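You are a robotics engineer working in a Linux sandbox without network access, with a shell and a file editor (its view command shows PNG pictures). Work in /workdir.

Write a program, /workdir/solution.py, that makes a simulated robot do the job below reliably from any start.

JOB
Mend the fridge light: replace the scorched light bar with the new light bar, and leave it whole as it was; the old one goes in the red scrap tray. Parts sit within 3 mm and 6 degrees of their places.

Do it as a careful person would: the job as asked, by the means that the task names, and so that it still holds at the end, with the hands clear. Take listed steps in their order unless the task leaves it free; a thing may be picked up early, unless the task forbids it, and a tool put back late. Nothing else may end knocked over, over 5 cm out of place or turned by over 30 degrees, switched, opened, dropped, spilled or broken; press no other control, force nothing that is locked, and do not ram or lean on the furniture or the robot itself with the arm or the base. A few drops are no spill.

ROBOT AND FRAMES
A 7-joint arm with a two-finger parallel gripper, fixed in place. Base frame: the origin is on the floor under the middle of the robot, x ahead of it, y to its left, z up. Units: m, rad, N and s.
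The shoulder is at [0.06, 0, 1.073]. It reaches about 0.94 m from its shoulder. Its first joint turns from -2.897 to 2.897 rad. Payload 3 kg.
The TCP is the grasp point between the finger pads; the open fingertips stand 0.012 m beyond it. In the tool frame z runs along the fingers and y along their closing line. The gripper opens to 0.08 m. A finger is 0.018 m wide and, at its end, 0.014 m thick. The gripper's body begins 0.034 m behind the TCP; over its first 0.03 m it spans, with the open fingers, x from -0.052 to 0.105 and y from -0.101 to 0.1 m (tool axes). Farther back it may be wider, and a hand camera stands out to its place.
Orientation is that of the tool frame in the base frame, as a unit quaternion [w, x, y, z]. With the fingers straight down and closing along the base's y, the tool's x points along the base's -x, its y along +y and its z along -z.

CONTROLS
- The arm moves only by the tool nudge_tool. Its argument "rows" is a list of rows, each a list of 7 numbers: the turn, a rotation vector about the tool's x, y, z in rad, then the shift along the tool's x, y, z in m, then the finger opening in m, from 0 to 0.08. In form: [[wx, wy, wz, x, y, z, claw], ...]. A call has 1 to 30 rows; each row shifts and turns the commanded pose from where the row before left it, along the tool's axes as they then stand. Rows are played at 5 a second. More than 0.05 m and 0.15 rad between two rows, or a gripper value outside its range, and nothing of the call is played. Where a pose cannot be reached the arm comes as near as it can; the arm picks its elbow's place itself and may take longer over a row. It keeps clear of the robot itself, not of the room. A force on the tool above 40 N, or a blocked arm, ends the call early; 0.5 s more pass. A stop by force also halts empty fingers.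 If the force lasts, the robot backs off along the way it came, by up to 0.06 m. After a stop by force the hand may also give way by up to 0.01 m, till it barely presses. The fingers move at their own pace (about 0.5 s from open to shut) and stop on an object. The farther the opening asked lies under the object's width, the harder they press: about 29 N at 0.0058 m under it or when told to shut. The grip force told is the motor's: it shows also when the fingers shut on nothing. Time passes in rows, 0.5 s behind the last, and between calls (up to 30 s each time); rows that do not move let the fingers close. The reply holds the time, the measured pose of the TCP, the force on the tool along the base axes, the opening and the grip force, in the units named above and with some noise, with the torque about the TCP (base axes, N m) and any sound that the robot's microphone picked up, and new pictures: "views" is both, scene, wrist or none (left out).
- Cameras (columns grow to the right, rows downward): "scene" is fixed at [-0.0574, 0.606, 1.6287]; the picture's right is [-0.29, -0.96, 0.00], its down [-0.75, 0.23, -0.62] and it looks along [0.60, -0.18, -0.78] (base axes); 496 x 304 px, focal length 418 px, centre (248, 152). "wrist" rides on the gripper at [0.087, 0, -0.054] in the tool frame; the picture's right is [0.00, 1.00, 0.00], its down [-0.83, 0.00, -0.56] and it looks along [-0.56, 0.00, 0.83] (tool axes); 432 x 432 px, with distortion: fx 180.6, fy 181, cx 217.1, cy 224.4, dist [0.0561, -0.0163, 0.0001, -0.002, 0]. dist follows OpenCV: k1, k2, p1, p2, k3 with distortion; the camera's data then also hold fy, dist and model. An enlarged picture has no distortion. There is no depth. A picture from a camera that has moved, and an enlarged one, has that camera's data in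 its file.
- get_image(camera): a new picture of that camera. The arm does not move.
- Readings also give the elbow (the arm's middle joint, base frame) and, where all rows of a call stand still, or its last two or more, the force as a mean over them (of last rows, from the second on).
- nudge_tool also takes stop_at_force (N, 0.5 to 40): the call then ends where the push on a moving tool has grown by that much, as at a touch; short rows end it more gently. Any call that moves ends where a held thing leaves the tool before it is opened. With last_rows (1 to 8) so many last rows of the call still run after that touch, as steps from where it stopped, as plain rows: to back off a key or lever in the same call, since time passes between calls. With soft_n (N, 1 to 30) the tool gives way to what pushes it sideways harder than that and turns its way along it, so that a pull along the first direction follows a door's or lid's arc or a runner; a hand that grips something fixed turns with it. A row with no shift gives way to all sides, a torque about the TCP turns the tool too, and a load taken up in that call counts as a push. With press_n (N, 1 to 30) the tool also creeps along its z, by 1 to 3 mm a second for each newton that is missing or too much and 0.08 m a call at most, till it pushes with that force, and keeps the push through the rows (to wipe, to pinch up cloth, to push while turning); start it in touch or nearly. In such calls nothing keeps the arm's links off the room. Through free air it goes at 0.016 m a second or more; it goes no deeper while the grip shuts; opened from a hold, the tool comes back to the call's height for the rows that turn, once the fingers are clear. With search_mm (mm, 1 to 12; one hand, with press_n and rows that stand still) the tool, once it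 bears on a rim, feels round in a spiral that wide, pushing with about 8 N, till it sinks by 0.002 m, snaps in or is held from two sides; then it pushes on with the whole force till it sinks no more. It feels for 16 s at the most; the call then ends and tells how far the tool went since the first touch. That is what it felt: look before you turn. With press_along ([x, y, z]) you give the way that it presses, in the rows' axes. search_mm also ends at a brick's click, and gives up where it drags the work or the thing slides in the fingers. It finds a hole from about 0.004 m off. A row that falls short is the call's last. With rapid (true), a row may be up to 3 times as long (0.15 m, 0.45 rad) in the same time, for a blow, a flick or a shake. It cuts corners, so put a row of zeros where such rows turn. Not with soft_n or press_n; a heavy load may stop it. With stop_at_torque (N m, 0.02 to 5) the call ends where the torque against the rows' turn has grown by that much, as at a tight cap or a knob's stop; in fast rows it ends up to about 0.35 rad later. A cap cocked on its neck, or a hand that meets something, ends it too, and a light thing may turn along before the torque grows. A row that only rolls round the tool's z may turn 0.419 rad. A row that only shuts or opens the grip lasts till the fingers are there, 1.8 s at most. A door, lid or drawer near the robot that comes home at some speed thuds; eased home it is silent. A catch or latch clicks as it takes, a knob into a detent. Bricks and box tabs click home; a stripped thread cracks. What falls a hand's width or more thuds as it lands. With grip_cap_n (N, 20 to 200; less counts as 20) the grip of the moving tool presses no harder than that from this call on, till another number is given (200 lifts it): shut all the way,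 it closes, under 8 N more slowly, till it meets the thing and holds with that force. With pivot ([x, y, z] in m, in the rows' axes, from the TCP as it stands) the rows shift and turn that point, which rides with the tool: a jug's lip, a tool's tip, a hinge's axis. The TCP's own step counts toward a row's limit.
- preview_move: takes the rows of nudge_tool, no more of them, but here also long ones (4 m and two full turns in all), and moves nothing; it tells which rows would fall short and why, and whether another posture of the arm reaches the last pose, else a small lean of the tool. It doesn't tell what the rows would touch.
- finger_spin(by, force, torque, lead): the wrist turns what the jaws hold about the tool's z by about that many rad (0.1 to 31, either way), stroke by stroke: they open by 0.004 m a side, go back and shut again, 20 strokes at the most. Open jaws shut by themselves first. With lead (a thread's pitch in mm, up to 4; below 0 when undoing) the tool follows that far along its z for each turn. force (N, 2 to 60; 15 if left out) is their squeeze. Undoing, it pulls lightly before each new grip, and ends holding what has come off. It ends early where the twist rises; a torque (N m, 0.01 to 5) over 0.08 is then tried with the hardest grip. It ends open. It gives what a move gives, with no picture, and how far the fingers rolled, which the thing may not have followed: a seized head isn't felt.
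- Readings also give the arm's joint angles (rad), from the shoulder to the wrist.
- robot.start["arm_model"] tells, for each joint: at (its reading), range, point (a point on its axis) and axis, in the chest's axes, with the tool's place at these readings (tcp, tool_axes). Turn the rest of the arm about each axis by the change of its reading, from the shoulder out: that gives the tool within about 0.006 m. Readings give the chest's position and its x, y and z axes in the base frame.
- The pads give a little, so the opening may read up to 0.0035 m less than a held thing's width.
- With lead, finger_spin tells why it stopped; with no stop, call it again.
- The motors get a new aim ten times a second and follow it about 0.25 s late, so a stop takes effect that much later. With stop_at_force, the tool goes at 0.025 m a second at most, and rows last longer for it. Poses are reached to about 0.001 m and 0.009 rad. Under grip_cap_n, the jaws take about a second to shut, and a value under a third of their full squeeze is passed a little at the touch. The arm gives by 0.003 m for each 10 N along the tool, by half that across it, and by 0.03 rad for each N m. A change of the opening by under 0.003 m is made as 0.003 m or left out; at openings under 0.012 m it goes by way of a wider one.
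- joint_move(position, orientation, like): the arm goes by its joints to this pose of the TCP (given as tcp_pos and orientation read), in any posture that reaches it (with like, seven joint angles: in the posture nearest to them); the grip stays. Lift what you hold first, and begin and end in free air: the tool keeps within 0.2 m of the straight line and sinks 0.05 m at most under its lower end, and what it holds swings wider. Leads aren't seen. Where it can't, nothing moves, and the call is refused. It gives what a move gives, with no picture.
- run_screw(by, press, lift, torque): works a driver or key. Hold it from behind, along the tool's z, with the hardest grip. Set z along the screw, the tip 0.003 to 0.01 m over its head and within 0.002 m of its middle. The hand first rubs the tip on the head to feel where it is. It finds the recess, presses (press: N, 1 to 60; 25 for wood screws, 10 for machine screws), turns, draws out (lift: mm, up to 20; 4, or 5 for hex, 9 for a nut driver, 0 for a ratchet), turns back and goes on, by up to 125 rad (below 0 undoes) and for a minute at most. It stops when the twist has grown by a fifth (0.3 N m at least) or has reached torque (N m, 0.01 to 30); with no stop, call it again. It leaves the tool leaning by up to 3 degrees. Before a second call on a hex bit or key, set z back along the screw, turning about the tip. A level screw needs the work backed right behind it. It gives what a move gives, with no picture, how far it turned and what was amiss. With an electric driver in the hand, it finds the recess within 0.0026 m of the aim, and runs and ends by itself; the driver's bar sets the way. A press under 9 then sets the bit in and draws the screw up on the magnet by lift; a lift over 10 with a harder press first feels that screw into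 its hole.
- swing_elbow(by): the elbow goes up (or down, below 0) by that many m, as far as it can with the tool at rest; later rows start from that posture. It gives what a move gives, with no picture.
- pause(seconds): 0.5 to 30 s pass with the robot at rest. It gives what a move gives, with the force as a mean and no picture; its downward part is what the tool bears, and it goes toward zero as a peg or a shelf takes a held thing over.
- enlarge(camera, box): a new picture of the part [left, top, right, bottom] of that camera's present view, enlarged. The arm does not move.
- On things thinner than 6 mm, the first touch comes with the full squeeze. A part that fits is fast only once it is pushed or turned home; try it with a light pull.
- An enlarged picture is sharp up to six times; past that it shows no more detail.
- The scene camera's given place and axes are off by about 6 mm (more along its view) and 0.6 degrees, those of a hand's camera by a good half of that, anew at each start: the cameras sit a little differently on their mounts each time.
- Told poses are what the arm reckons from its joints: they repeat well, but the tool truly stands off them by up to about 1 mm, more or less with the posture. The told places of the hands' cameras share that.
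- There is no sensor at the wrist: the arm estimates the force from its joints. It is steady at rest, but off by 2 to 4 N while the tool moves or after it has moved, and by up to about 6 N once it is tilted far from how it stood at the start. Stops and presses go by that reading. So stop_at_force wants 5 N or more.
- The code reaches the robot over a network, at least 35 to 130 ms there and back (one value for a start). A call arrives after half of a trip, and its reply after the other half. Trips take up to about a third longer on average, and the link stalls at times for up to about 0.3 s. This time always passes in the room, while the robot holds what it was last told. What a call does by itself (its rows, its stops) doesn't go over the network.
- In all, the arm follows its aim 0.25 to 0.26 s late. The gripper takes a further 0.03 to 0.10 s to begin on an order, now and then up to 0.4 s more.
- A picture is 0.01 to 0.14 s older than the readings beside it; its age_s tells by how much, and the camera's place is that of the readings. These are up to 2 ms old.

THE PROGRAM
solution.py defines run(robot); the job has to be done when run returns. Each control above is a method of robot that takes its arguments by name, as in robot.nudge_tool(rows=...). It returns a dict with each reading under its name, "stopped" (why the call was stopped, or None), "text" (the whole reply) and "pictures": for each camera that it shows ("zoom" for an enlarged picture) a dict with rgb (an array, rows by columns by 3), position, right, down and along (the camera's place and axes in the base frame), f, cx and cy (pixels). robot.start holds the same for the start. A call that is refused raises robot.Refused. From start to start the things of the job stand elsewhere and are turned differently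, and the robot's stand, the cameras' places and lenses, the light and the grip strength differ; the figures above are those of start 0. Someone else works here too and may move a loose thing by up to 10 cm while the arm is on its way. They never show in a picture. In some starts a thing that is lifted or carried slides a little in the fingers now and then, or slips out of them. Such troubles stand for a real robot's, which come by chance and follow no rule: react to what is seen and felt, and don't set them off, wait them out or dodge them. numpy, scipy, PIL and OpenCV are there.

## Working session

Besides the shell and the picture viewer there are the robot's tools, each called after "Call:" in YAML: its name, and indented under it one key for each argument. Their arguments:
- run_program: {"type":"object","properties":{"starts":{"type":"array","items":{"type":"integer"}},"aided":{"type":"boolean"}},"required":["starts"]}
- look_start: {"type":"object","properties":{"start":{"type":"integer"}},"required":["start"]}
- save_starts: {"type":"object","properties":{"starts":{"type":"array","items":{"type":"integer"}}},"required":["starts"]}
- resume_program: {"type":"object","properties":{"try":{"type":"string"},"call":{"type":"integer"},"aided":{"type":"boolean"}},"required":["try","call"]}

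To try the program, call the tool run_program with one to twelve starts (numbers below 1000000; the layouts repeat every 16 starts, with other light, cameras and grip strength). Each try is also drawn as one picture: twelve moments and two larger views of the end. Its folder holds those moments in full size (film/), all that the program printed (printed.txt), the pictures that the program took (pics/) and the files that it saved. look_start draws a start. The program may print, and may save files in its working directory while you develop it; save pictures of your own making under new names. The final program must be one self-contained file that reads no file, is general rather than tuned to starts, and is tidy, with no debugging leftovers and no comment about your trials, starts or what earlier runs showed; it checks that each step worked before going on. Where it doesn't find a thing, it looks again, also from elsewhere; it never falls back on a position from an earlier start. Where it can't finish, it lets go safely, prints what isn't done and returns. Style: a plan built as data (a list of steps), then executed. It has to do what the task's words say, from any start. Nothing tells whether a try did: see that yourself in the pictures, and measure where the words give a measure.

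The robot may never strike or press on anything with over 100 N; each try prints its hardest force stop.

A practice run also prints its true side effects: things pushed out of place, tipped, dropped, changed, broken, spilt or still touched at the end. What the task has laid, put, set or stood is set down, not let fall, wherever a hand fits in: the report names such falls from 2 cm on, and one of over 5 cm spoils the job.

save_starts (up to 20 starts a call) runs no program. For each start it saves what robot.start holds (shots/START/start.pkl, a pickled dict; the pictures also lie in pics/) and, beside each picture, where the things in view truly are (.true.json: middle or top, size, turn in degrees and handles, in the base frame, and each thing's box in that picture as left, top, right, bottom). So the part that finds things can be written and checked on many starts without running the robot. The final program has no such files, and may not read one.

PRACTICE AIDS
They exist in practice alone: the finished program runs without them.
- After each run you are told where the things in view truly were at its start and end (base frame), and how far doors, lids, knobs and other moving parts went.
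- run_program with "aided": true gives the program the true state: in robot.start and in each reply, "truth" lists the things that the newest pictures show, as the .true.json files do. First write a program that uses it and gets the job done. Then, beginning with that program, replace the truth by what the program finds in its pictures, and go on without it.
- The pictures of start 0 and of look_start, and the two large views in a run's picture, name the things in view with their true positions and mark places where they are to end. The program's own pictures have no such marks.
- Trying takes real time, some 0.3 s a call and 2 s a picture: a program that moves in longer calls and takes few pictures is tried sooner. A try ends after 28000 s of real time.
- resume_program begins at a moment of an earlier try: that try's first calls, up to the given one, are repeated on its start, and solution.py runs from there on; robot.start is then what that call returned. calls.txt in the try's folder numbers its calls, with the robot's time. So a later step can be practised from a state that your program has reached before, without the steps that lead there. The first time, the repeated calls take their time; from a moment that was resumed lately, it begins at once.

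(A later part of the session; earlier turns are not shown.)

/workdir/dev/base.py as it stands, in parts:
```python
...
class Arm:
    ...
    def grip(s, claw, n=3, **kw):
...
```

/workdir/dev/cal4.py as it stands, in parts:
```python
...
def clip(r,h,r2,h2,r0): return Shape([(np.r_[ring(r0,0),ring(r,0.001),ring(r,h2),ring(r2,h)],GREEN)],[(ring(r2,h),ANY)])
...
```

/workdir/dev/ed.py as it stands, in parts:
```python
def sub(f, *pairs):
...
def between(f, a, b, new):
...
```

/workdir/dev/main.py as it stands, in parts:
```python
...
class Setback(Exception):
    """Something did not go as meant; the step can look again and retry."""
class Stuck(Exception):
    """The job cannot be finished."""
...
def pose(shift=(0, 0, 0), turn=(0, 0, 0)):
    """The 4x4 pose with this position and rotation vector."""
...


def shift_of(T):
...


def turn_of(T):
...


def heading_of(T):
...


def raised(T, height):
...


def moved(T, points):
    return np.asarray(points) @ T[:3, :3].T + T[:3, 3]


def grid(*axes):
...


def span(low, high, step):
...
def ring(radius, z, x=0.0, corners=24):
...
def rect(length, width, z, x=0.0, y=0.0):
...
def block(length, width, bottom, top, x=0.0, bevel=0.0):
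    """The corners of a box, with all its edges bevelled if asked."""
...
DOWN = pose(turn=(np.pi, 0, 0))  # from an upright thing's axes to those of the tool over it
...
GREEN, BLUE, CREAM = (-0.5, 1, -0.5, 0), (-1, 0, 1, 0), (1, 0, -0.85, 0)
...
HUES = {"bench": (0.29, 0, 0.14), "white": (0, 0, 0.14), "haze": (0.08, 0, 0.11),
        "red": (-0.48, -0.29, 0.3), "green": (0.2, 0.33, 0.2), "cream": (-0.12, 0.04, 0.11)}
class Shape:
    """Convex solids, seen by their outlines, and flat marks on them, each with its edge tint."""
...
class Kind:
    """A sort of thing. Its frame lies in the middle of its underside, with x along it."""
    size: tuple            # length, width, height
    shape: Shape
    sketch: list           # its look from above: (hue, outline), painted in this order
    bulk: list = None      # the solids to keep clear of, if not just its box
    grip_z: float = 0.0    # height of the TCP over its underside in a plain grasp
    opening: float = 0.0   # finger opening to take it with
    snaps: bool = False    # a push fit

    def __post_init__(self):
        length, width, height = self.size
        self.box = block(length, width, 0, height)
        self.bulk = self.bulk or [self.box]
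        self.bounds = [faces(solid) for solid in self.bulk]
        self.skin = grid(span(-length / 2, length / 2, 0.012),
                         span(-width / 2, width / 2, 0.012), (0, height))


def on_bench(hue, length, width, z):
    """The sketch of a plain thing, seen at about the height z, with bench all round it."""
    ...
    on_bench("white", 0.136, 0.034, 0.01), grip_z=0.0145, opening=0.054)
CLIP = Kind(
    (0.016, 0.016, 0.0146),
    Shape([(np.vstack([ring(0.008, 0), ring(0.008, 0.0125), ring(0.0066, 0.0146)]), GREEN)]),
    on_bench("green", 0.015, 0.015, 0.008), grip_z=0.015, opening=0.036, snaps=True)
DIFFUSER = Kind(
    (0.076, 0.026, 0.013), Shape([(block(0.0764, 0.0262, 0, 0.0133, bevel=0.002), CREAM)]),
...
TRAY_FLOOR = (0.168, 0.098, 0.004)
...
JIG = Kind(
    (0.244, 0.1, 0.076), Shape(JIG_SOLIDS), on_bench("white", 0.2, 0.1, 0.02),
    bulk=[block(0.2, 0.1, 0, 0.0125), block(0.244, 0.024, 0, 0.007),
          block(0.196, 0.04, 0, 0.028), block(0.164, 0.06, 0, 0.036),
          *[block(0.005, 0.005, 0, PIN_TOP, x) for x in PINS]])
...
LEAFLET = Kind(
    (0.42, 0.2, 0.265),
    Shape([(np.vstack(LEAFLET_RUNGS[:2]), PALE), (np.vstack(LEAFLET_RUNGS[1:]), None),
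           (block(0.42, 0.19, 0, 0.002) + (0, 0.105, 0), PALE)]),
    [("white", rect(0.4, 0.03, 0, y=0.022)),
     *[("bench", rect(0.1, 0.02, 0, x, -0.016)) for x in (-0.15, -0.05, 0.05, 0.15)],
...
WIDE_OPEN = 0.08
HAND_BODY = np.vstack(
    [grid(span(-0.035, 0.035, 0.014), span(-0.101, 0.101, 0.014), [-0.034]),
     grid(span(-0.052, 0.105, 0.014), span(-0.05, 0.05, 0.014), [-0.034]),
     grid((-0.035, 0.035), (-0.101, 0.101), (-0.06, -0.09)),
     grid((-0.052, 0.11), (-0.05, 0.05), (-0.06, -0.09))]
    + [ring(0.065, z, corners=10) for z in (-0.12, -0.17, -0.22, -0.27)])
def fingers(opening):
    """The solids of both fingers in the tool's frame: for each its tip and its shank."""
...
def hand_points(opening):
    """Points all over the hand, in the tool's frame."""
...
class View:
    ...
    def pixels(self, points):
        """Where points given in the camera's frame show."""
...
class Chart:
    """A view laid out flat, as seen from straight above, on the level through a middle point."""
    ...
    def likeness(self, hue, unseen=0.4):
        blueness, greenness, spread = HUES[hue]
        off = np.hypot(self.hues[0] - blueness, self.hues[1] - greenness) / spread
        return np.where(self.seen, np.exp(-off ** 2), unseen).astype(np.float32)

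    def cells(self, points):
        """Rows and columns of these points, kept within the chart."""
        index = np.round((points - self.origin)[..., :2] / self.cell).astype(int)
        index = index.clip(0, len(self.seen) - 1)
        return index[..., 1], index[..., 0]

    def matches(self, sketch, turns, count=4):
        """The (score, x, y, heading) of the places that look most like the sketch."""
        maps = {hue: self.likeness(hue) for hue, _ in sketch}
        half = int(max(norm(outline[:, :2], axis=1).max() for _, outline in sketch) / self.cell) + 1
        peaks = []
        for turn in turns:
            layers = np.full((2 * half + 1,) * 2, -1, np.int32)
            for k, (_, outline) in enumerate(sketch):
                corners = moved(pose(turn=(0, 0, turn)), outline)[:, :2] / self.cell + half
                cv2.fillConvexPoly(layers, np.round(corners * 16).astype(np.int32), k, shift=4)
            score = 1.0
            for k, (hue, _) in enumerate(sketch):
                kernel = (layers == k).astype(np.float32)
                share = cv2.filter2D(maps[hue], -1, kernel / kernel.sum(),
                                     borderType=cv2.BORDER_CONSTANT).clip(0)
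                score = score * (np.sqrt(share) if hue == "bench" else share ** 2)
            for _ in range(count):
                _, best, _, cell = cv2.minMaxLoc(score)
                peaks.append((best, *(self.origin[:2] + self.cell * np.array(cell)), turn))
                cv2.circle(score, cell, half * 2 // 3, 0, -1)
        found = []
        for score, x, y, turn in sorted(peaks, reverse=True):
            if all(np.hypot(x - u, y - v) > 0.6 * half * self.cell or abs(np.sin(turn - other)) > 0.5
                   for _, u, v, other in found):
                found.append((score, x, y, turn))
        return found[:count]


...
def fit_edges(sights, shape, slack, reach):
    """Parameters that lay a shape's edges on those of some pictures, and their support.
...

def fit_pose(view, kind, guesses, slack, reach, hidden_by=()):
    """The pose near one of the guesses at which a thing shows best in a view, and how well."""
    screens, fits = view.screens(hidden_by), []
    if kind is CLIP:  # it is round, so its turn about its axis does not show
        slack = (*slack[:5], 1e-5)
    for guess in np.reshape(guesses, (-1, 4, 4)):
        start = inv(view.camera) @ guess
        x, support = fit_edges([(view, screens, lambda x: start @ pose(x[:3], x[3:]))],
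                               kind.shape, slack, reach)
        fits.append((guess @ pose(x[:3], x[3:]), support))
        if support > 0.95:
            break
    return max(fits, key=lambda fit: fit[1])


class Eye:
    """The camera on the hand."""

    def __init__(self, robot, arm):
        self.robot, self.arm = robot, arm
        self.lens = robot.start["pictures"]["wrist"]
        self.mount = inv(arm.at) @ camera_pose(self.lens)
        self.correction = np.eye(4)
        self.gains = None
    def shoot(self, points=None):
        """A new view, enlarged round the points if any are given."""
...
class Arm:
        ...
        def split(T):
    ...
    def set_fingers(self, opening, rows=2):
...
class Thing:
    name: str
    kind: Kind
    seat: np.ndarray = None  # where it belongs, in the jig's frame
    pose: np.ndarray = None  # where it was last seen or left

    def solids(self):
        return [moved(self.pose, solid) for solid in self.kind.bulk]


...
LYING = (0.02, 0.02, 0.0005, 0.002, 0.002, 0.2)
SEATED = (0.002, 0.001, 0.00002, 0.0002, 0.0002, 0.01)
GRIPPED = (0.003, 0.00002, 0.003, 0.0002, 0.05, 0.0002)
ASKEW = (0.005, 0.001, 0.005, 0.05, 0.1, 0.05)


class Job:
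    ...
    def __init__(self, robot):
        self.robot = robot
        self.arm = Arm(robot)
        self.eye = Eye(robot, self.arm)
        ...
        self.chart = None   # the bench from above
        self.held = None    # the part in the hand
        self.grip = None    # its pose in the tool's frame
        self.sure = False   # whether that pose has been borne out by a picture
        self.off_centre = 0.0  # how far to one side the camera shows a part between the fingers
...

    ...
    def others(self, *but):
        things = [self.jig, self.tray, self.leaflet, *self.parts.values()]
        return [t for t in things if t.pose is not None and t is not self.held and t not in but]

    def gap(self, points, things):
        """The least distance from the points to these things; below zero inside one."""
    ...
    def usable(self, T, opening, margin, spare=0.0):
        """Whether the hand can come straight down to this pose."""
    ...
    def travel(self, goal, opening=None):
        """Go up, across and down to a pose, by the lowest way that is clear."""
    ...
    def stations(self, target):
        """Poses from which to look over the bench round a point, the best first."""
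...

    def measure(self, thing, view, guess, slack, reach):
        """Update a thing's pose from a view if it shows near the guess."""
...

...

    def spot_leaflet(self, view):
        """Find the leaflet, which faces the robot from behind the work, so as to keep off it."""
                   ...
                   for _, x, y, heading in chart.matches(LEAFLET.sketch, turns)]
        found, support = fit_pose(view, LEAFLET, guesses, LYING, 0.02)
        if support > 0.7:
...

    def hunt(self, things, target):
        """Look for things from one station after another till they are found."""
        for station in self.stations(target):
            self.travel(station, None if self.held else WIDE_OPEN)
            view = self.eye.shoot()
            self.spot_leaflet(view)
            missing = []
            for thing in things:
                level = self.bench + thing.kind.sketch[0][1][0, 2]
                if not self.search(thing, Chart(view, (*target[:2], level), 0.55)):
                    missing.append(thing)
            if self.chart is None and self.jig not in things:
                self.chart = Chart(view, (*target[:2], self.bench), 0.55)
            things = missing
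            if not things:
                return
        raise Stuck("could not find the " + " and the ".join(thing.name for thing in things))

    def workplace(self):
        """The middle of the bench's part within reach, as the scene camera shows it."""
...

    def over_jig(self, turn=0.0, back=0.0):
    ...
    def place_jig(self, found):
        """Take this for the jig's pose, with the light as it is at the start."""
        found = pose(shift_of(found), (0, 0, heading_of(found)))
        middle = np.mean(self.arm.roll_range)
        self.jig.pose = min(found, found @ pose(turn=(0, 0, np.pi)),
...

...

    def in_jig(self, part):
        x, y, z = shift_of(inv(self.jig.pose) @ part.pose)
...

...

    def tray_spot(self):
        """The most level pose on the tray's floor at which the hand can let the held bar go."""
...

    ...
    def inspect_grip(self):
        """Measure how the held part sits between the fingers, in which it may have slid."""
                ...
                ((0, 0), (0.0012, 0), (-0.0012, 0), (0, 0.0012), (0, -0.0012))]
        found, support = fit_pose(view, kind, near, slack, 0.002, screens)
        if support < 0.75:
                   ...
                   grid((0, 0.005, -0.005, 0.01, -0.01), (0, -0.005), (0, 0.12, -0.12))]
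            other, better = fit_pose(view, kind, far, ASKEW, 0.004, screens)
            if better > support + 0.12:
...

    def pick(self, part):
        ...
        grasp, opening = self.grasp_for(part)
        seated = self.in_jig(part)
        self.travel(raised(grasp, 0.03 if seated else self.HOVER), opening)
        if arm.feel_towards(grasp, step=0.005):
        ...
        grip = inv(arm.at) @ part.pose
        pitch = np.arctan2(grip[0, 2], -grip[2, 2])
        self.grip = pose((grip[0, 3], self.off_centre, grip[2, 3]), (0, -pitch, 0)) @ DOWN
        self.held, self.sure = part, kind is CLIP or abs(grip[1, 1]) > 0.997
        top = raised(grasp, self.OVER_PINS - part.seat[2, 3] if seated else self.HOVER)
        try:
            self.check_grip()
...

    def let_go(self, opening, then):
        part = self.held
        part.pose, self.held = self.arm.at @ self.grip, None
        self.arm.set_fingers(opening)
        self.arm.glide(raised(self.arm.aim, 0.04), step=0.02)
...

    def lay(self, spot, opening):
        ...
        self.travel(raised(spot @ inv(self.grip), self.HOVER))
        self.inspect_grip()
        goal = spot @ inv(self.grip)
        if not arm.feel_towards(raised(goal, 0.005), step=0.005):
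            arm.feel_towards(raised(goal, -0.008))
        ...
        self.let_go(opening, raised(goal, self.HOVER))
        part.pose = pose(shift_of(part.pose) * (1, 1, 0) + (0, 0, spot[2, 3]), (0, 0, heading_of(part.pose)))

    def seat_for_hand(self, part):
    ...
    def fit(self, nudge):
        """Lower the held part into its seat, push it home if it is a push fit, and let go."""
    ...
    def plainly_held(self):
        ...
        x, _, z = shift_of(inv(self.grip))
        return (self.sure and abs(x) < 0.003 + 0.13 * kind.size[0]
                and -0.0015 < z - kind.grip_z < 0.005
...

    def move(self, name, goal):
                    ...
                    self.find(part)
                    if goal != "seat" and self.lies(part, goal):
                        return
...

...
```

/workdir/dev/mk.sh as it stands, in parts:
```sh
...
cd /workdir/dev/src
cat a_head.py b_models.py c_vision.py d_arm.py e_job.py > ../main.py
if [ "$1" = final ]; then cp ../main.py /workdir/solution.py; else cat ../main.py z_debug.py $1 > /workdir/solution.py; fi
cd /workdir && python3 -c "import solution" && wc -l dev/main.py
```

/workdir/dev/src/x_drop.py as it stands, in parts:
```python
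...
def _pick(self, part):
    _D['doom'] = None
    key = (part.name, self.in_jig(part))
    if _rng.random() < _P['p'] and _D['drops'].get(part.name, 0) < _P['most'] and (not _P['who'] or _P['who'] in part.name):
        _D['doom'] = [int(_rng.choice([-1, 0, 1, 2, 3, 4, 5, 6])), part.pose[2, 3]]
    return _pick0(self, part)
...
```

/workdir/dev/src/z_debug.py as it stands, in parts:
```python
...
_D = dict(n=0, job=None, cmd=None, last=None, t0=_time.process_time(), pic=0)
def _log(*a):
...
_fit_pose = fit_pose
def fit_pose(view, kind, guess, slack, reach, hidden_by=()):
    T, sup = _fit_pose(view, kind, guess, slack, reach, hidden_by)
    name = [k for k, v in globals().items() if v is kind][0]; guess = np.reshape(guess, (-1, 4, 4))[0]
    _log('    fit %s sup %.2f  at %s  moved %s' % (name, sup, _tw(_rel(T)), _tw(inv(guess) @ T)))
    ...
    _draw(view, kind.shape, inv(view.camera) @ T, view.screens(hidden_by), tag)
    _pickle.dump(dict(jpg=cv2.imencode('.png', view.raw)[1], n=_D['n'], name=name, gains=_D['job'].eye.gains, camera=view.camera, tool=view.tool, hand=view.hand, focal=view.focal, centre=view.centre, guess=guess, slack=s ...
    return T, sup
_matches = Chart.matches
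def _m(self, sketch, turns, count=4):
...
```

View /workdir/pics/m1.png

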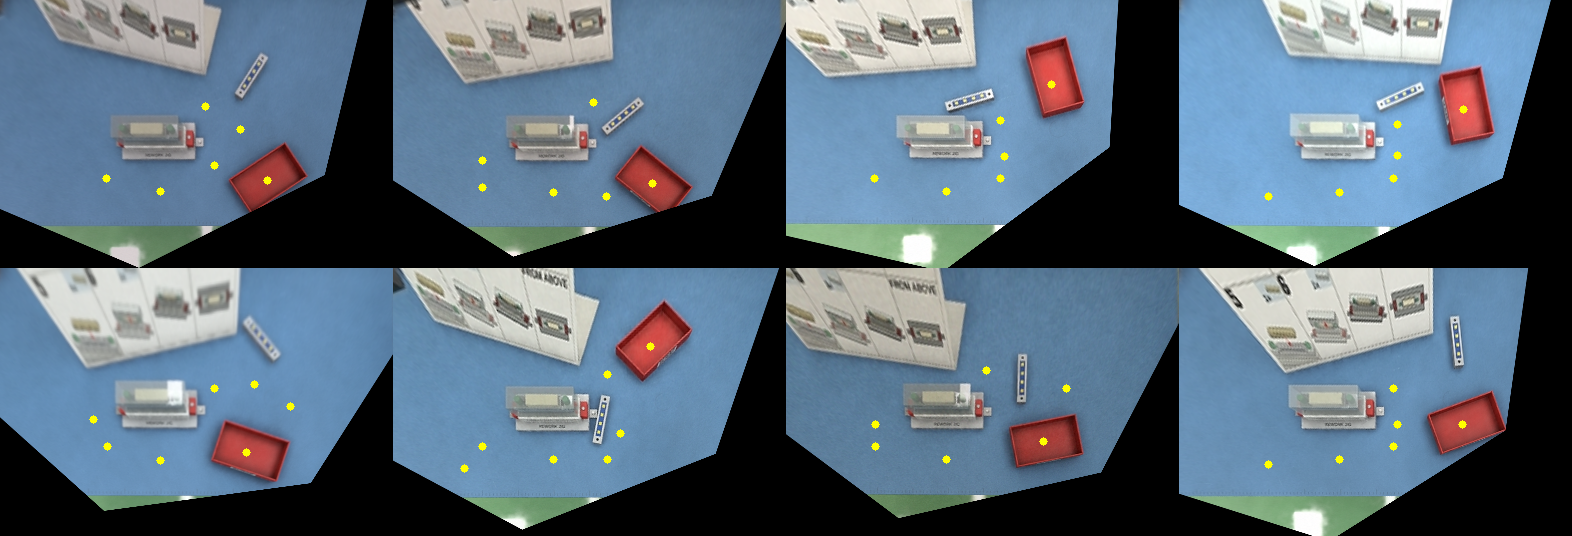

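```bash
cd /workdir && PYTHONPATH=dev python3 - <<'E'
from ed import *
sub('a_head.py','''def moved(T, points):''','''def levelled(T):
    return pose(shift_of(T), (0, 0, heading_of(T)))


def moved(T, points):''')
sub('b_models.py',
'''    snaps: bool = False    # a push fit
''','''    snaps: bool = False    # a push fit
    round: bool = False    # alike from all sides
    righting: float = 0.0  # the turn about its y that brings a toppled thing nearer to upright
''',
'''CLIP = Kind(
    (0.016, 0.016, 0.0146),
    Shape([(np.vstack([ring(0.008, 0), ring(0.008, 0.0125), ring(0.0066, 0.0146)]), GREEN)]),
    on_bench("green", 0.015, 0.015, 0.008), grip_z=0.015, opening=0.036, snaps=True)
''','''CLIP_BODY = np.vstack([ring(0.008, 0), ring(0.008, 0.0125), ring(0.0066, 0.0146)])
CLIP = Kind(
    (0.016, 0.016, 0.0146), Shape([(CLIP_BODY, GREEN)]),
    [("green", ring(0.008, 0.008)), *[("not green", rect(0.012, 0.012, 0.008, x, y))
                                      for x, y in grid((-0.017, 0.017), (-0.017, 0.017))]],
    grip_z=0.015, opening=0.036, snaps=True, round=True)
CLIP_ON_ITS_HEAD = replace(
    CLIP, shape=Shape([(moved(pose((0, 0, 0.0146), (0, np.pi, 0)), CLIP_BODY), GREEN)]),
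    righting=-np.pi / 2)
CLIP_ON_ITS_SIDE = replace(
    CLIP, shape=Shape([(moved(pose((-0.0073, 0, 0.008), (0, np.pi / 2, 0)), CLIP_BODY), GREEN)]),
    size=(0.0146, 0.016, 0.016), bulk=None, grip_z=0.014, round=False, righting=-np.pi / 2)
CLIPS = (CLIP, CLIP_ON_ITS_HEAD, CLIP_ON_ITS_SIDE)
''')
sub('c_vision.py',
'''        blueness, greenness, spread = HUES[hue]
        off = np.hypot(self.hues[0] - blueness, self.hues[1] - greenness) / spread
        return np.where(self.seen, np.exp(-off ** 2), unseen).astype(np.float32)
''','''        blueness, greenness, spread = HUES[hue.split()[-1]]
        alike = np.exp(-(np.hypot(self.hues[0] - blueness, self.hues[1] - greenness) / spread) ** 2)
        alike = 1 - alike if hue.startswith("not") else alike
        return np.where(self.seen, alike, unseen).astype(np.float32)
''',
'''                score = score * (np.sqrt(share) if hue == "bench" else share ** 2)''',
'''                score = score * (np.sqrt(share) if k else share ** 2)''')
between('c_vision.py','def fit_pose(','class Eye:','''def fit_pose(views, kind, guesses, slack, reach, hidden_by=()):
    """The pose near one of the guesses at which a thing shows best in the views, and how well."""
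    screens, fits = [view.screens(hidden_by) for view in views], []
    if kind.round:
        slack = (*slack[:5], 1e-5)
    for guess in guesses:
        sights = [(view, planes, lambda x, start=inv(view.camera) @ guess: start @ pose(x[:3], x[3:]))
                  for view, planes in zip(views, screens)]
        x, support = fit_edges(sights, kind.shape, slack, reach)
        fits.append((guess @ pose(x[:3], x[3:]), support))
        if support > 0.95:
            break
    return max(fits, key=lambda fit: fit[1])


def edge_nearness(view, blur):
    """For each of eight directions, how near each pixel is to an edge that runs that way."""
    dx, dy = (cv2.Sobel(view.channels[..., :3], -1, *order) / 8 for order in ((1, 0), (0, 1)))
    steepest = np.hypot(dx, dy).argmax(2)[..., None]
    dx, dy = (np.take_along_axis(d, steepest, 2)[..., 0] for d in (dx, dy))
    maps = []
    for angle in np.arange(8) * np.pi / 8:
        aligned = np.sin(np.arctan2(dy, dx) - angle) ** 16 * np.tanh(np.hypot(dx, dy) / 4)
        widened = cv2.dilate(aligned.astype(np.float32), np.ones((blur, blur), np.uint8))
        maps.append(np.pad(cv2.GaussianBlur(widened, (0, 0), blur / 2)[1:-1, 1:-1], 1))
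    return np.array(maps)


def scour(views, kind, middle):
    """Guesses at where a long part lies round a pose, face up but maybe leaning on something."""
    loops = [rect(*kind.size), *[kind.shape.corners[index] for index, _ in kind.shape.marks]]
    dashes = np.array([(a + t * (b - a), a + (t + 0.01) * (b - a))
                       for loop in loops if len(loop) == 4 for a, b in zip(loop, np.roll(loop, -1, 0))
                       for t in span(0.15, 0.85, 0.2 if norm(b - a) > 0.06 else 0.7)])

    def scores(tries, maps):
        turns = Rotation.from_rotvec(tries[:, 3:]).as_matrix()
        points = dashes.reshape(-1, 3) @ turns.transpose(0, 2, 1) + tries[:, None, :3]
        total = 0
        for view, nearness in zip(views, maps):
            at = view.pixels(moved(inv(view.camera) @ middle, points))
            along = at[:, 1::2] - at[:, ::2]
            way = np.round(np.arctan2(along[..., 1], along[..., 0]) * 8 / np.pi).astype(int) % 8
            at = np.round(at[:, ::2]).clip(0, view.size - 1).astype(int)
            total = total + nearness[way, at[..., 1], at[..., 0]].mean(1)
        return total

    noise = np.random.default_rng(0).standard_normal
    tries = noise((300000, 6)) * (0.07, 0.03, 0.022, 0.12, 0.2, 0.2)
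    maps = [edge_nearness(view, 7) for view in views]
    score = np.concatenate([scores(batch, maps) for batch in np.split(tries, 60)])
    for blur, kept in ((5, 1500), (3, 500)):
        maps = [edge_nearness(view, blur) for view in views]
        tries = tries[np.argsort(-score)[:kept]]
        score = scores(tries, maps)
        for _ in range(40):
            others = tries + noise(tries.shape) * (1, 0.5, 0.7, 25, 12, 8) * blur * 0.0006
            other = scores(others, maps)
            tries[other > score], score = others[other > score], np.maximum(score, other)
    guesses = []
    for x in tries[np.argsort(-score)]:
        if all(abs((x - known) / (1, 1, 1, 50, 20, 20)).max() > 0.004 for known in guesses):
            guesses.append(x)
    return [middle @ pose(x[:3], x[3:]) for x in guesses[:25]]


''')
sub('e_job.py',
'''    pose: np.ndarray = None  # where it was last seen or left
''','''    pose: np.ndarray = None  # where it was last seen or left
    lost: bool = False       # known not to be there any more
    fell: bool = False       # dropped, and not set down since
''',
'''ASKEW = (0.005, 0.001, 0.005, 0.05, 0.1, 0.05)
''','''ASKEW = (0.005, 0.001, 0.005, 0.05, 0.1, 0.05)
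LEANING = (0.005, 0.005, 0.003, 0.1, 0.1, 0.1)
''',
'''        return [t for t in things if t.pose is not None and t is not self.held and t not in but]''',
'''        return [t for t in things if not (t.pose is None or t.lost or t in (self.held, *but))]''',
'''        found, support = fit_pose(view, LEAFLET, guesses, LYING, 0.02)''',
'''        found, support = fit_pose([view], LEAFLET, guesses, LYING, 0.02)''',
'''fit_pose(view, kind, near,''','''fit_pose([view], kind, near,''',
'''fit_pose(view, kind, far,''','''fit_pose([view], kind, far,''',
'''        found = pose(shift_of(found), (0, 0, heading_of(found)))
''','''        found = levelled(found)
''')
between('e_job.py','    def measure(self','    def spot_leaflet(','''    def measure(self, thing, views, guesses, slack, reach, enough=0.5):
        """Update a thing's pose, and for a clip which way up it is, if it shows near a guess."""
        best = enough
        for kind in CLIPS if thing.kind in CLIPS and slack is not SEATED else [thing.kind]:
            if kind is CLIP_ON_ITS_SIDE:
                guesses = [guess @ pose(turn=(0, 0, turn * np.pi / 6))
                           for guess in guesses for turn in range(12)]
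            found, support = fit_pose(views, kind, guesses, slack, reach, self.screens(thing))
            if support > best:
                thing.kind, thing.pose, thing.lost, best = kind, found, False, support + 0.02
            if best > 0.99:
                break
        return best > enough

    def search(self, thing, view, target):
        """Take a close look at each place where a view's colours suggest that a thing may be."""
        kind = thing.kind
        level = kind.sketch[0][1][0, 2]
        chart = Chart(view, (*target[:2], self.bench + level), 0.55)
        turns = [0] if kind in CLIPS else np.arange(0, np.pi, 0.1)
        for score, x, y, heading in chart.matches(kind.sketch, turns, 6 if kind in CLIPS else 4):
            middle = np.array([x, y, self.bench + level])
            slack = (0.02, 0.02, 0.01, 0.002, 0.002, 0.2) if thing is self.jig else LYING
            if kind in CLIPS:  # it lies on the first thing that the line of sight meets
                sight = np.linspace(shift_of(view.camera), middle, 150)
                solid = [t for t in self.others(thing) if t.kind not in CLIPS]
                middle = next((p for p in sight if self.gap([p - (0, 0, level)], solid) < 0), middle)
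                slack = LEANING if middle[2] > sight[-1, 2] else LYING
            guess = pose(middle - (0, 0, level), (0, 0, heading))
            taken = [t for t in self.others(thing) if norm(shift_of(t.pose - guess)) < 0.012]
            if score > 0.04 and not taken and self.gap([middle], self.others(thing, self.jig)) > 0:
                closer = self.eye.shoot(moved(guess, np.vstack(kind.bulk)))
                if self.measure(thing, [closer], [guess], slack, 0.012):
                    return True
        return False

    def rummage(self, part, views):
        """Look for a long part that may have fallen onto something, round where it was lost."""
        middle = levelled(part.pose)
        middle[2, 3] = self.bench + 0.035
        views.append(self.eye.shoot(moved(middle, block(0.36, 0.16, -0.035, 0.05))))
        return len(views) > 1 and self.measure(
            part, views[-2:], scour(views[-2:], part.kind, middle), LEANING, 0.004, enough=0.55)

''')
between('e_job.py','    def hunt(self','    def workplace(','''    def hunt(self, things, target):
        """Look for things from one station after another till they are found."""
        views = []
        for station in self.stations(target):
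            self.travel(station, None if self.held else WIDE_OPEN)
            view = self.eye.shoot()
            self.spot_leaflet(view)
            if self.chart is None and self.jig not in things:
                self.chart = Chart(view, (*target[:2], self.bench), 0.55)
            things = [thing for thing in things if not (
                self.search(thing, view, target)
                or thing.fell and thing.kind not in CLIPS and self.rummage(thing, views))]
            if not things:
                return
        raise Stuck("could not find the " + " and the ".join(thing.name for thing in things))

''')
between('e_job.py','    def in_jig(self','    def tray_spot(','''    def seated(self, thing):
        """Whether a thing is in its seat, or on the way there down its pins."""
        if thing.seat is None:
            return False
        off = inv(self.jig.pose @ thing.seat) @ thing.pose
        return (norm(off[:2, 3]) < 0.003 and abs(off[2, 3]) < 0.003 and not thing.kind.righting
                and norm(turn_of(off)[:2 if thing.kind.round else 3]) < 0.04)

    def flat(self, thing):
        """Whether a thing lies flat on the bench or in the tray."""
        return thing.pose[2, 3] < self.bench + 0.007 and thing.pose[2, 2] > np.cos(0.04)

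    def glance(self, thing):
        """Look for a thing where it should be, from where the hand is."""
        if self.seated(thing):
            view = self.eye.shoot(np.vstack([moved(self.jig.pose, JIG.bulk[0]), *thing.solids()]))
            self.measure(self.jig, [view], [self.jig.pose], FIXED, 0.001)
            slack, reach = SEATED, 0.002
        else:
            view = self.eye.shoot(moved(thing.pose, thing.kind.box))
            slack, reach = LYING if self.flat(thing) else LEANING, 0.006
        thing.lost = not self.measure(thing, [view], [thing.pose], slack, reach)
        return not thing.lost

    def find(self, thing):
        """Bring the hand over a thing and measure it there; hunt for it if it has gone."""
        for _ in range(3):
            if thing.lost:
                self.hunt([thing], shift_of(thing.pose))
            if thing is self.tray:
                self.travel(raised(self.tray_spot() @ inv(self.grip), 0.07))
            elif self.seated(thing):
                self.travel(self.over_jig(), WIDE_OPEN)
            else:
                grasp, opening = self.grasp_for(thing)
                self.travel(raised(grasp, self.HOVER), opening)
            if self.glance(thing):
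                return
        raise Setback(f"the {thing.name} does not show clearly")

    def lies(self, part, goal):
        """Whether a part, as last measured, is where this goal wants it."""
        if goal == "seat":
            return self.seated(part)
        corners = moved(inv(self.tray.pose), moved(part.pose, part.kind.box))
        in_tray = (abs(corners) < (0.09, 0.055, 0.03)).all()
        return in_tray if goal == "tray" else self.flat(part) and not part.kind.righting

    # ---- choosing grasps and resting places

    def grasp_for(self, part):
        """The plainest reachable and free tool pose to take a part with, and the opening.

        A toppled part is taken at a slant, so that the hand can then turn it far the other way.
        """
        kind = part.kind
        if self.seated(part):
            at = pose(shift_of(part.pose), (0, 0, heading_of(self.jig.pose)))
            return raised(at, kind.grip_z) @ DOWN, kind.opening
        turns = np.arange(12) * np.pi / 6 if kind.round else np.array([0, np.pi])
        sides = sorted((part.pose @ pose(turn=(0, 0, turn)) for turn in turns),
                       key=lambda T: -T[:3, 0] @ self.jig.pose[:3, 0])
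        if kind is CLIP_ON_ITS_SIDE:
            sides += [side @ pose(turn=(0, 0, np.pi / 2)) for side in sides]
        most = max(0, kind.size[0] / 2 - 0.016)
        options = grid(span(-most, most, most / 4) if most else [0], np.linspace(-0.8, 0.8, 17),
                       (0, 0.12, -0.12), (0, 0.17, -0.17, 0.33, -0.33) if most else [0],
                       (0, -0.008, 0.012), (0, 0.004), range(len(sides)))
        way = np.array([1 if kind.round else side[:3, 0] @ part.pose[:3, 0] for side in sides])
        way = way[options[:, -1].astype(int)].round()
        best = np.outer(way * -kind.righting / 2, (0, 1, 0, 0, 0, 0, 0))
        costs = (abs(options - best) / (0.03, 0.12, 0.06, 0.12, 0.02, 0.002, 50)).sum(1) + 20 * (way == 0)
        for margin in (0.005, 0.002):
            for along, pitch, roll, skew, wider, higher, side in options[costs.argsort()]:
                opening = min(kind.opening + wider, WIDE_OPEN)
                grasp = (sides[int(side)] @ pose((along, 0, kind.grip_z + higher), (0, 0, skew))
                         @ pose(turn=(roll, 0, 0)) @ pose(turn=(0, pitch, 0)) @ DOWN)
                lowest = moved(grasp, np.vstack(fingers(opening)))[:, 2].min() - self.bench
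                grasp = raised(grasp, max(0, 0.0015 - lowest))
                if self.usable(grasp, opening, margin, spare=0.004):
                    return grasp, opening
        raise Stuck(f"the {part.name} cannot be reached")

    def resting(self):
        """The held part's pose on a level spot, as nearly upright as the hand can put it."""
        kind = self.held.kind
        wanted = pose(turn=(0, kind.righting, 0))
        fingers_way = (wanted @ inv(self.grip))[:3, 2]
        axis, slant = np.cross(fingers_way, (0, 0, -1)), np.arccos(np.clip(-fingers_way[2], -1, 1))
        for angle in span(0, slant, 0.03):
            lean = pose(turn=angle * axis / max(norm(axis), 1e-9)) @ wanted
            lean = raised(lean, -moved(lean, kind.shape.corners if kind.righting else kind.box)[:, 2].min())
            if moved(lean @ inv(self.grip), HAND_BODY)[:, 2].min() > 0.005:
                break
        return lean

    def free_spot(self):
        """Bare bench for the held part: near the jig, far from the edge, out of later steps' way."""
        part, kind, lean = self.held, self.held.kind, self.resting()
        room, inland = self.chart.room()
        needed = [moved(self.tray.pose @ pose((0, 0, 0.02), (0, 0, turn)) @ DOWN, hand_points(0.04))
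                  for turn in (0, np.pi)]
        bar = self.parts["new bar"]
        if bar in self.others() and not self.seated(bar):
            grasp, opening = self.grasp_for(bar)
            needed.append(moved(grasp, hand_points(opening)))
        offsets = grid(np.arange(-0.45, 0.6, 0.0125), np.arange(-0.35, 0.35, 0.0125), [0])
        shelter = np.minimum(inland[self.chart.cells(moved(self.jig.pose, offsets))], 0.22)
        offsets = offsets[(norm(offsets, axis=1) - 1.8 * shelter).argsort()]
        for margin, border in ((0.009, 0.04), (0.009, 0.025), (0.004, 0.015)):
            for offset in offsets:
                spot = self.jig.pose @ pose(offset)
                if room[self.chart.cells(moved(spot, kind.skin))].min() < border:
                    continue
                if not (self.usable(raised(spot, kind.grip_z) @ DOWN, kind.opening, margin, 0.02)
                        and self.gap(moved(spot, kind.skin), self.others()) > min(border, 0.03)
                        and self.gap(np.vstack(needed), [Thing(part.name, kind, pose=spot)]) > 0.004):
                    continue
                for turned in (spot @ lean, spot @ pose(turn=(0, 0, np.pi)) @ lean):
                    if self.usable(turned @ inv(self.grip), kind.opening, 0.003, 0.01):
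                        return turned
        raise Stuck(f"there is no room to lay the {part.name} down")

''')
sub('c_vision.py','''    def cells(self, points):''','''    def room(self):
        """Each cell's distance from anything that is not bare bench, and from the bench's edge."""
        bare = (self.likeness("bench", unseen=0) > 0.3).astype(np.uint8)
        whole = cv2.morphologyEx(bare | ~self.seen, cv2.MORPH_CLOSE, np.ones((75, 75), np.uint8))
        return [cv2.distanceTransform(area, cv2.DIST_L2, 3) * self.cell for area in (bare, whole)]

    def cells(self, points):''')
sub('e_job.py','''SEATED = (''','''FIXED = (0.001, 0.001, 0.00001, 0.00001, 0.00001, 0.005)
SEATED = (''',
'''        seated = self.in_jig(part)
''','''        seated = self.seated(part)
''',
'''        pitch = np.arctan2(grip[0, 2], -grip[2, 2])
        self.grip = pose((grip[0, 3], self.off_centre, grip[2, 3]), (0, -pitch, 0)) @ DOWN
        self.held, self.sure = part, kind is CLIP or abs(grip[1, 1]) > 0.997
        top = raised(grasp, self.OVER_PINS - part.seat[2, 3] if seated else self.HOVER)
''','''        pitch, turn = np.arctan2(grip[0, 2], -grip[2, 2]), 0.0
        if kind is CLIP_ON_ITS_SIDE:
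            turn = np.round(np.arctan2(-grip[1, 0], -grip[1, 1]) / (np.pi / 2)) * np.pi / 2
        self.grip = (pose((grip[0, 3], self.off_centre, grip[2, 3]), (0, -pitch, 0))
                     @ DOWN @ pose(turn=(0, 0, turn)))
        self.held, self.sure = part, kind.round or abs(grip[1, 1]) > 0.997
        top = raised(grasp, self.OVER_PINS - part.seat[2, 3] if seated else self.HOVER)
''',
'''            self.held = None
            self.arm.set_fingers(part.kind.opening)
            raise Setback(f"the {part.name} is not in the hand")''',
'''            last, seat = self.arm.at @ self.grip, self.jig.pose @ part.seat
            part.lost, part.fell = norm((last - seat)[:2, 3]) > 0.01, True
            part.pose, self.held = last if part.lost else seat, None
            self.arm.set_fingers(part.kind.opening)
            raise Setback(f"the {part.name} is not in the hand")''',
'''        part.pose, self.held = self.arm.at @ self.grip, None
''','''        part.pose, part.fell, self.held = self.arm.at @ self.grip, False, None
''',
'''        part.pose = pose(shift_of(part.pose) * (1, 1, 0) + (0, 0, spot[2, 3]), (0, 0, heading_of(part.pose)))
''','''        part.pose = levelled(part.pose)
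        part.pose[2, 3] = self.bench + (TRAY_FLOOR[2] if self.lies(part, "tray") else 0)
''',
'''        return (self.sure and abs(x)''','''        return (self.sure and not kind.righting and abs(x)''',
'''                    if goal != "seat" and self.lies(part, goal):''','''                    if goal == "bench" and self.lies(part, goal):''',
'''        self.inspect_grip()
        goal = spot @ inv(self.grip)
''','''        if not part.kind.righting:
            self.inspect_grip()
        goal = spot @ inv(self.grip)
''')
sub('z_debug.py',
'''def fit_pose(view, kind, guess, slack, reach, hidden_by=()):
    T, sup = _fit_pose(view, kind, guess, slack, reach, hidden_by)
''','''def _vd(view): return dict(jpg=cv2.imencode('.png', view.raw)[1], gains=_D['job'].eye.gains, camera=view.camera, tool=view.tool, hand=view.hand, focal=view.focal, centre=view.centre)
def fit_pose(views, kind, guess, slack, reach, hidden_by=()):
    T, sup = _fit_pose(views, kind, guess, slack, reach, hidden_by); view = views[-1]
''',
"jig=_D['job'].jig.pose), open(","jig=_D['job'].jig.pose, more=[_vd(v) for v in views[:-1]], truth=_D.get('truth'), middle=_D.get('middle')), open(",
"_matches = Chart.matches","""_scour = scour
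def scour(views, kind, middle):
    t = _time.process_time(); _D['middle'] = middle; r = _scour(views, kind, middle); _log('    scour %.1f s' % (_time.process_time() - t)); return r
_matches = Chart.matches""")
E
sed -i 's/\[-1, 0, 1, 2, 3, 4, 5, 6\]/[0, 0, 1, 2, 2, 3, 3, 4, 5]/' dev/src/x_drop.py
sed -i "s/key = (part.name, self.in_jig(part))//" dev/src/x_drop.py
(cat dev/src/x_drop.py; echo "_P.update(p=0.6, most=2, who='clip')") > dev/src/x_run.py; dev/mk.sh x_run.py; grep -n "in_jig" dev/main.py
```

```text
1255 dev/main.py
```

Call:
run_program:
  starts: [21]
  aided: true

```text
start 21: the program ran to its end; ended at 380 s after 226 calls; force stops 0; side effects: none; picture: runs/018_start21/film.png
truly, at the start (base frame, m): new light bar middle [0.424, 0.517, 0.746], turned -80.0 degrees; reflector middle [0.272, 0.626, 0.792], turned -45.0 degrees; diffuser middle [0.272, 0.626, 0.802], turned -45.0 degrees; push clip middle [0.233, 0.665, 0.804], turned -45.0 degrees; push clip middle [0.312, 0.586, 0.804], turned -45.0 degrees; light cover middle [0.272, 0.626, 0.795], turned -45.0 degrees; scorched light bar middle [0.272, 0.626, 0.78], turned -45.0 degrees; red scrap tray top [0.296, 0.381, 0.744], turned -48.0 degrees; scrap tray middle [0.296, 0.381, 0.752], turned -48.0 degrees
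truly, at the end (base frame, m): new light bar middle [0.272, 0.626, 0.78], turned -45.0 degrees; reflector middle [0.272, 0.626, 0.792], turned -45.0 degrees; diffuser middle [0.272, 0.627, 0.802], turned -45.0 degrees; push clip middle [0.233, 0.665, 0.804], turned -60.0 degrees; push clip middle [0.312, 0.586, 0.804], turned -44.0 degrees; light cover middle [0.272, 0.626, 0.795], turned -45.0 degrees; scorched light bar middle [0.295, 0.382, 0.75], turned -48.0 degrees; red scrap tray top [0.296, 0.381, 0.744], turned -48.0 degrees; scrap tray middle [0.296, 0.381, 0.752], turned -48.0 degrees
calls 226 pics 52 ['the arm was stopped on its way', 'the arm was stopped on its way']
```

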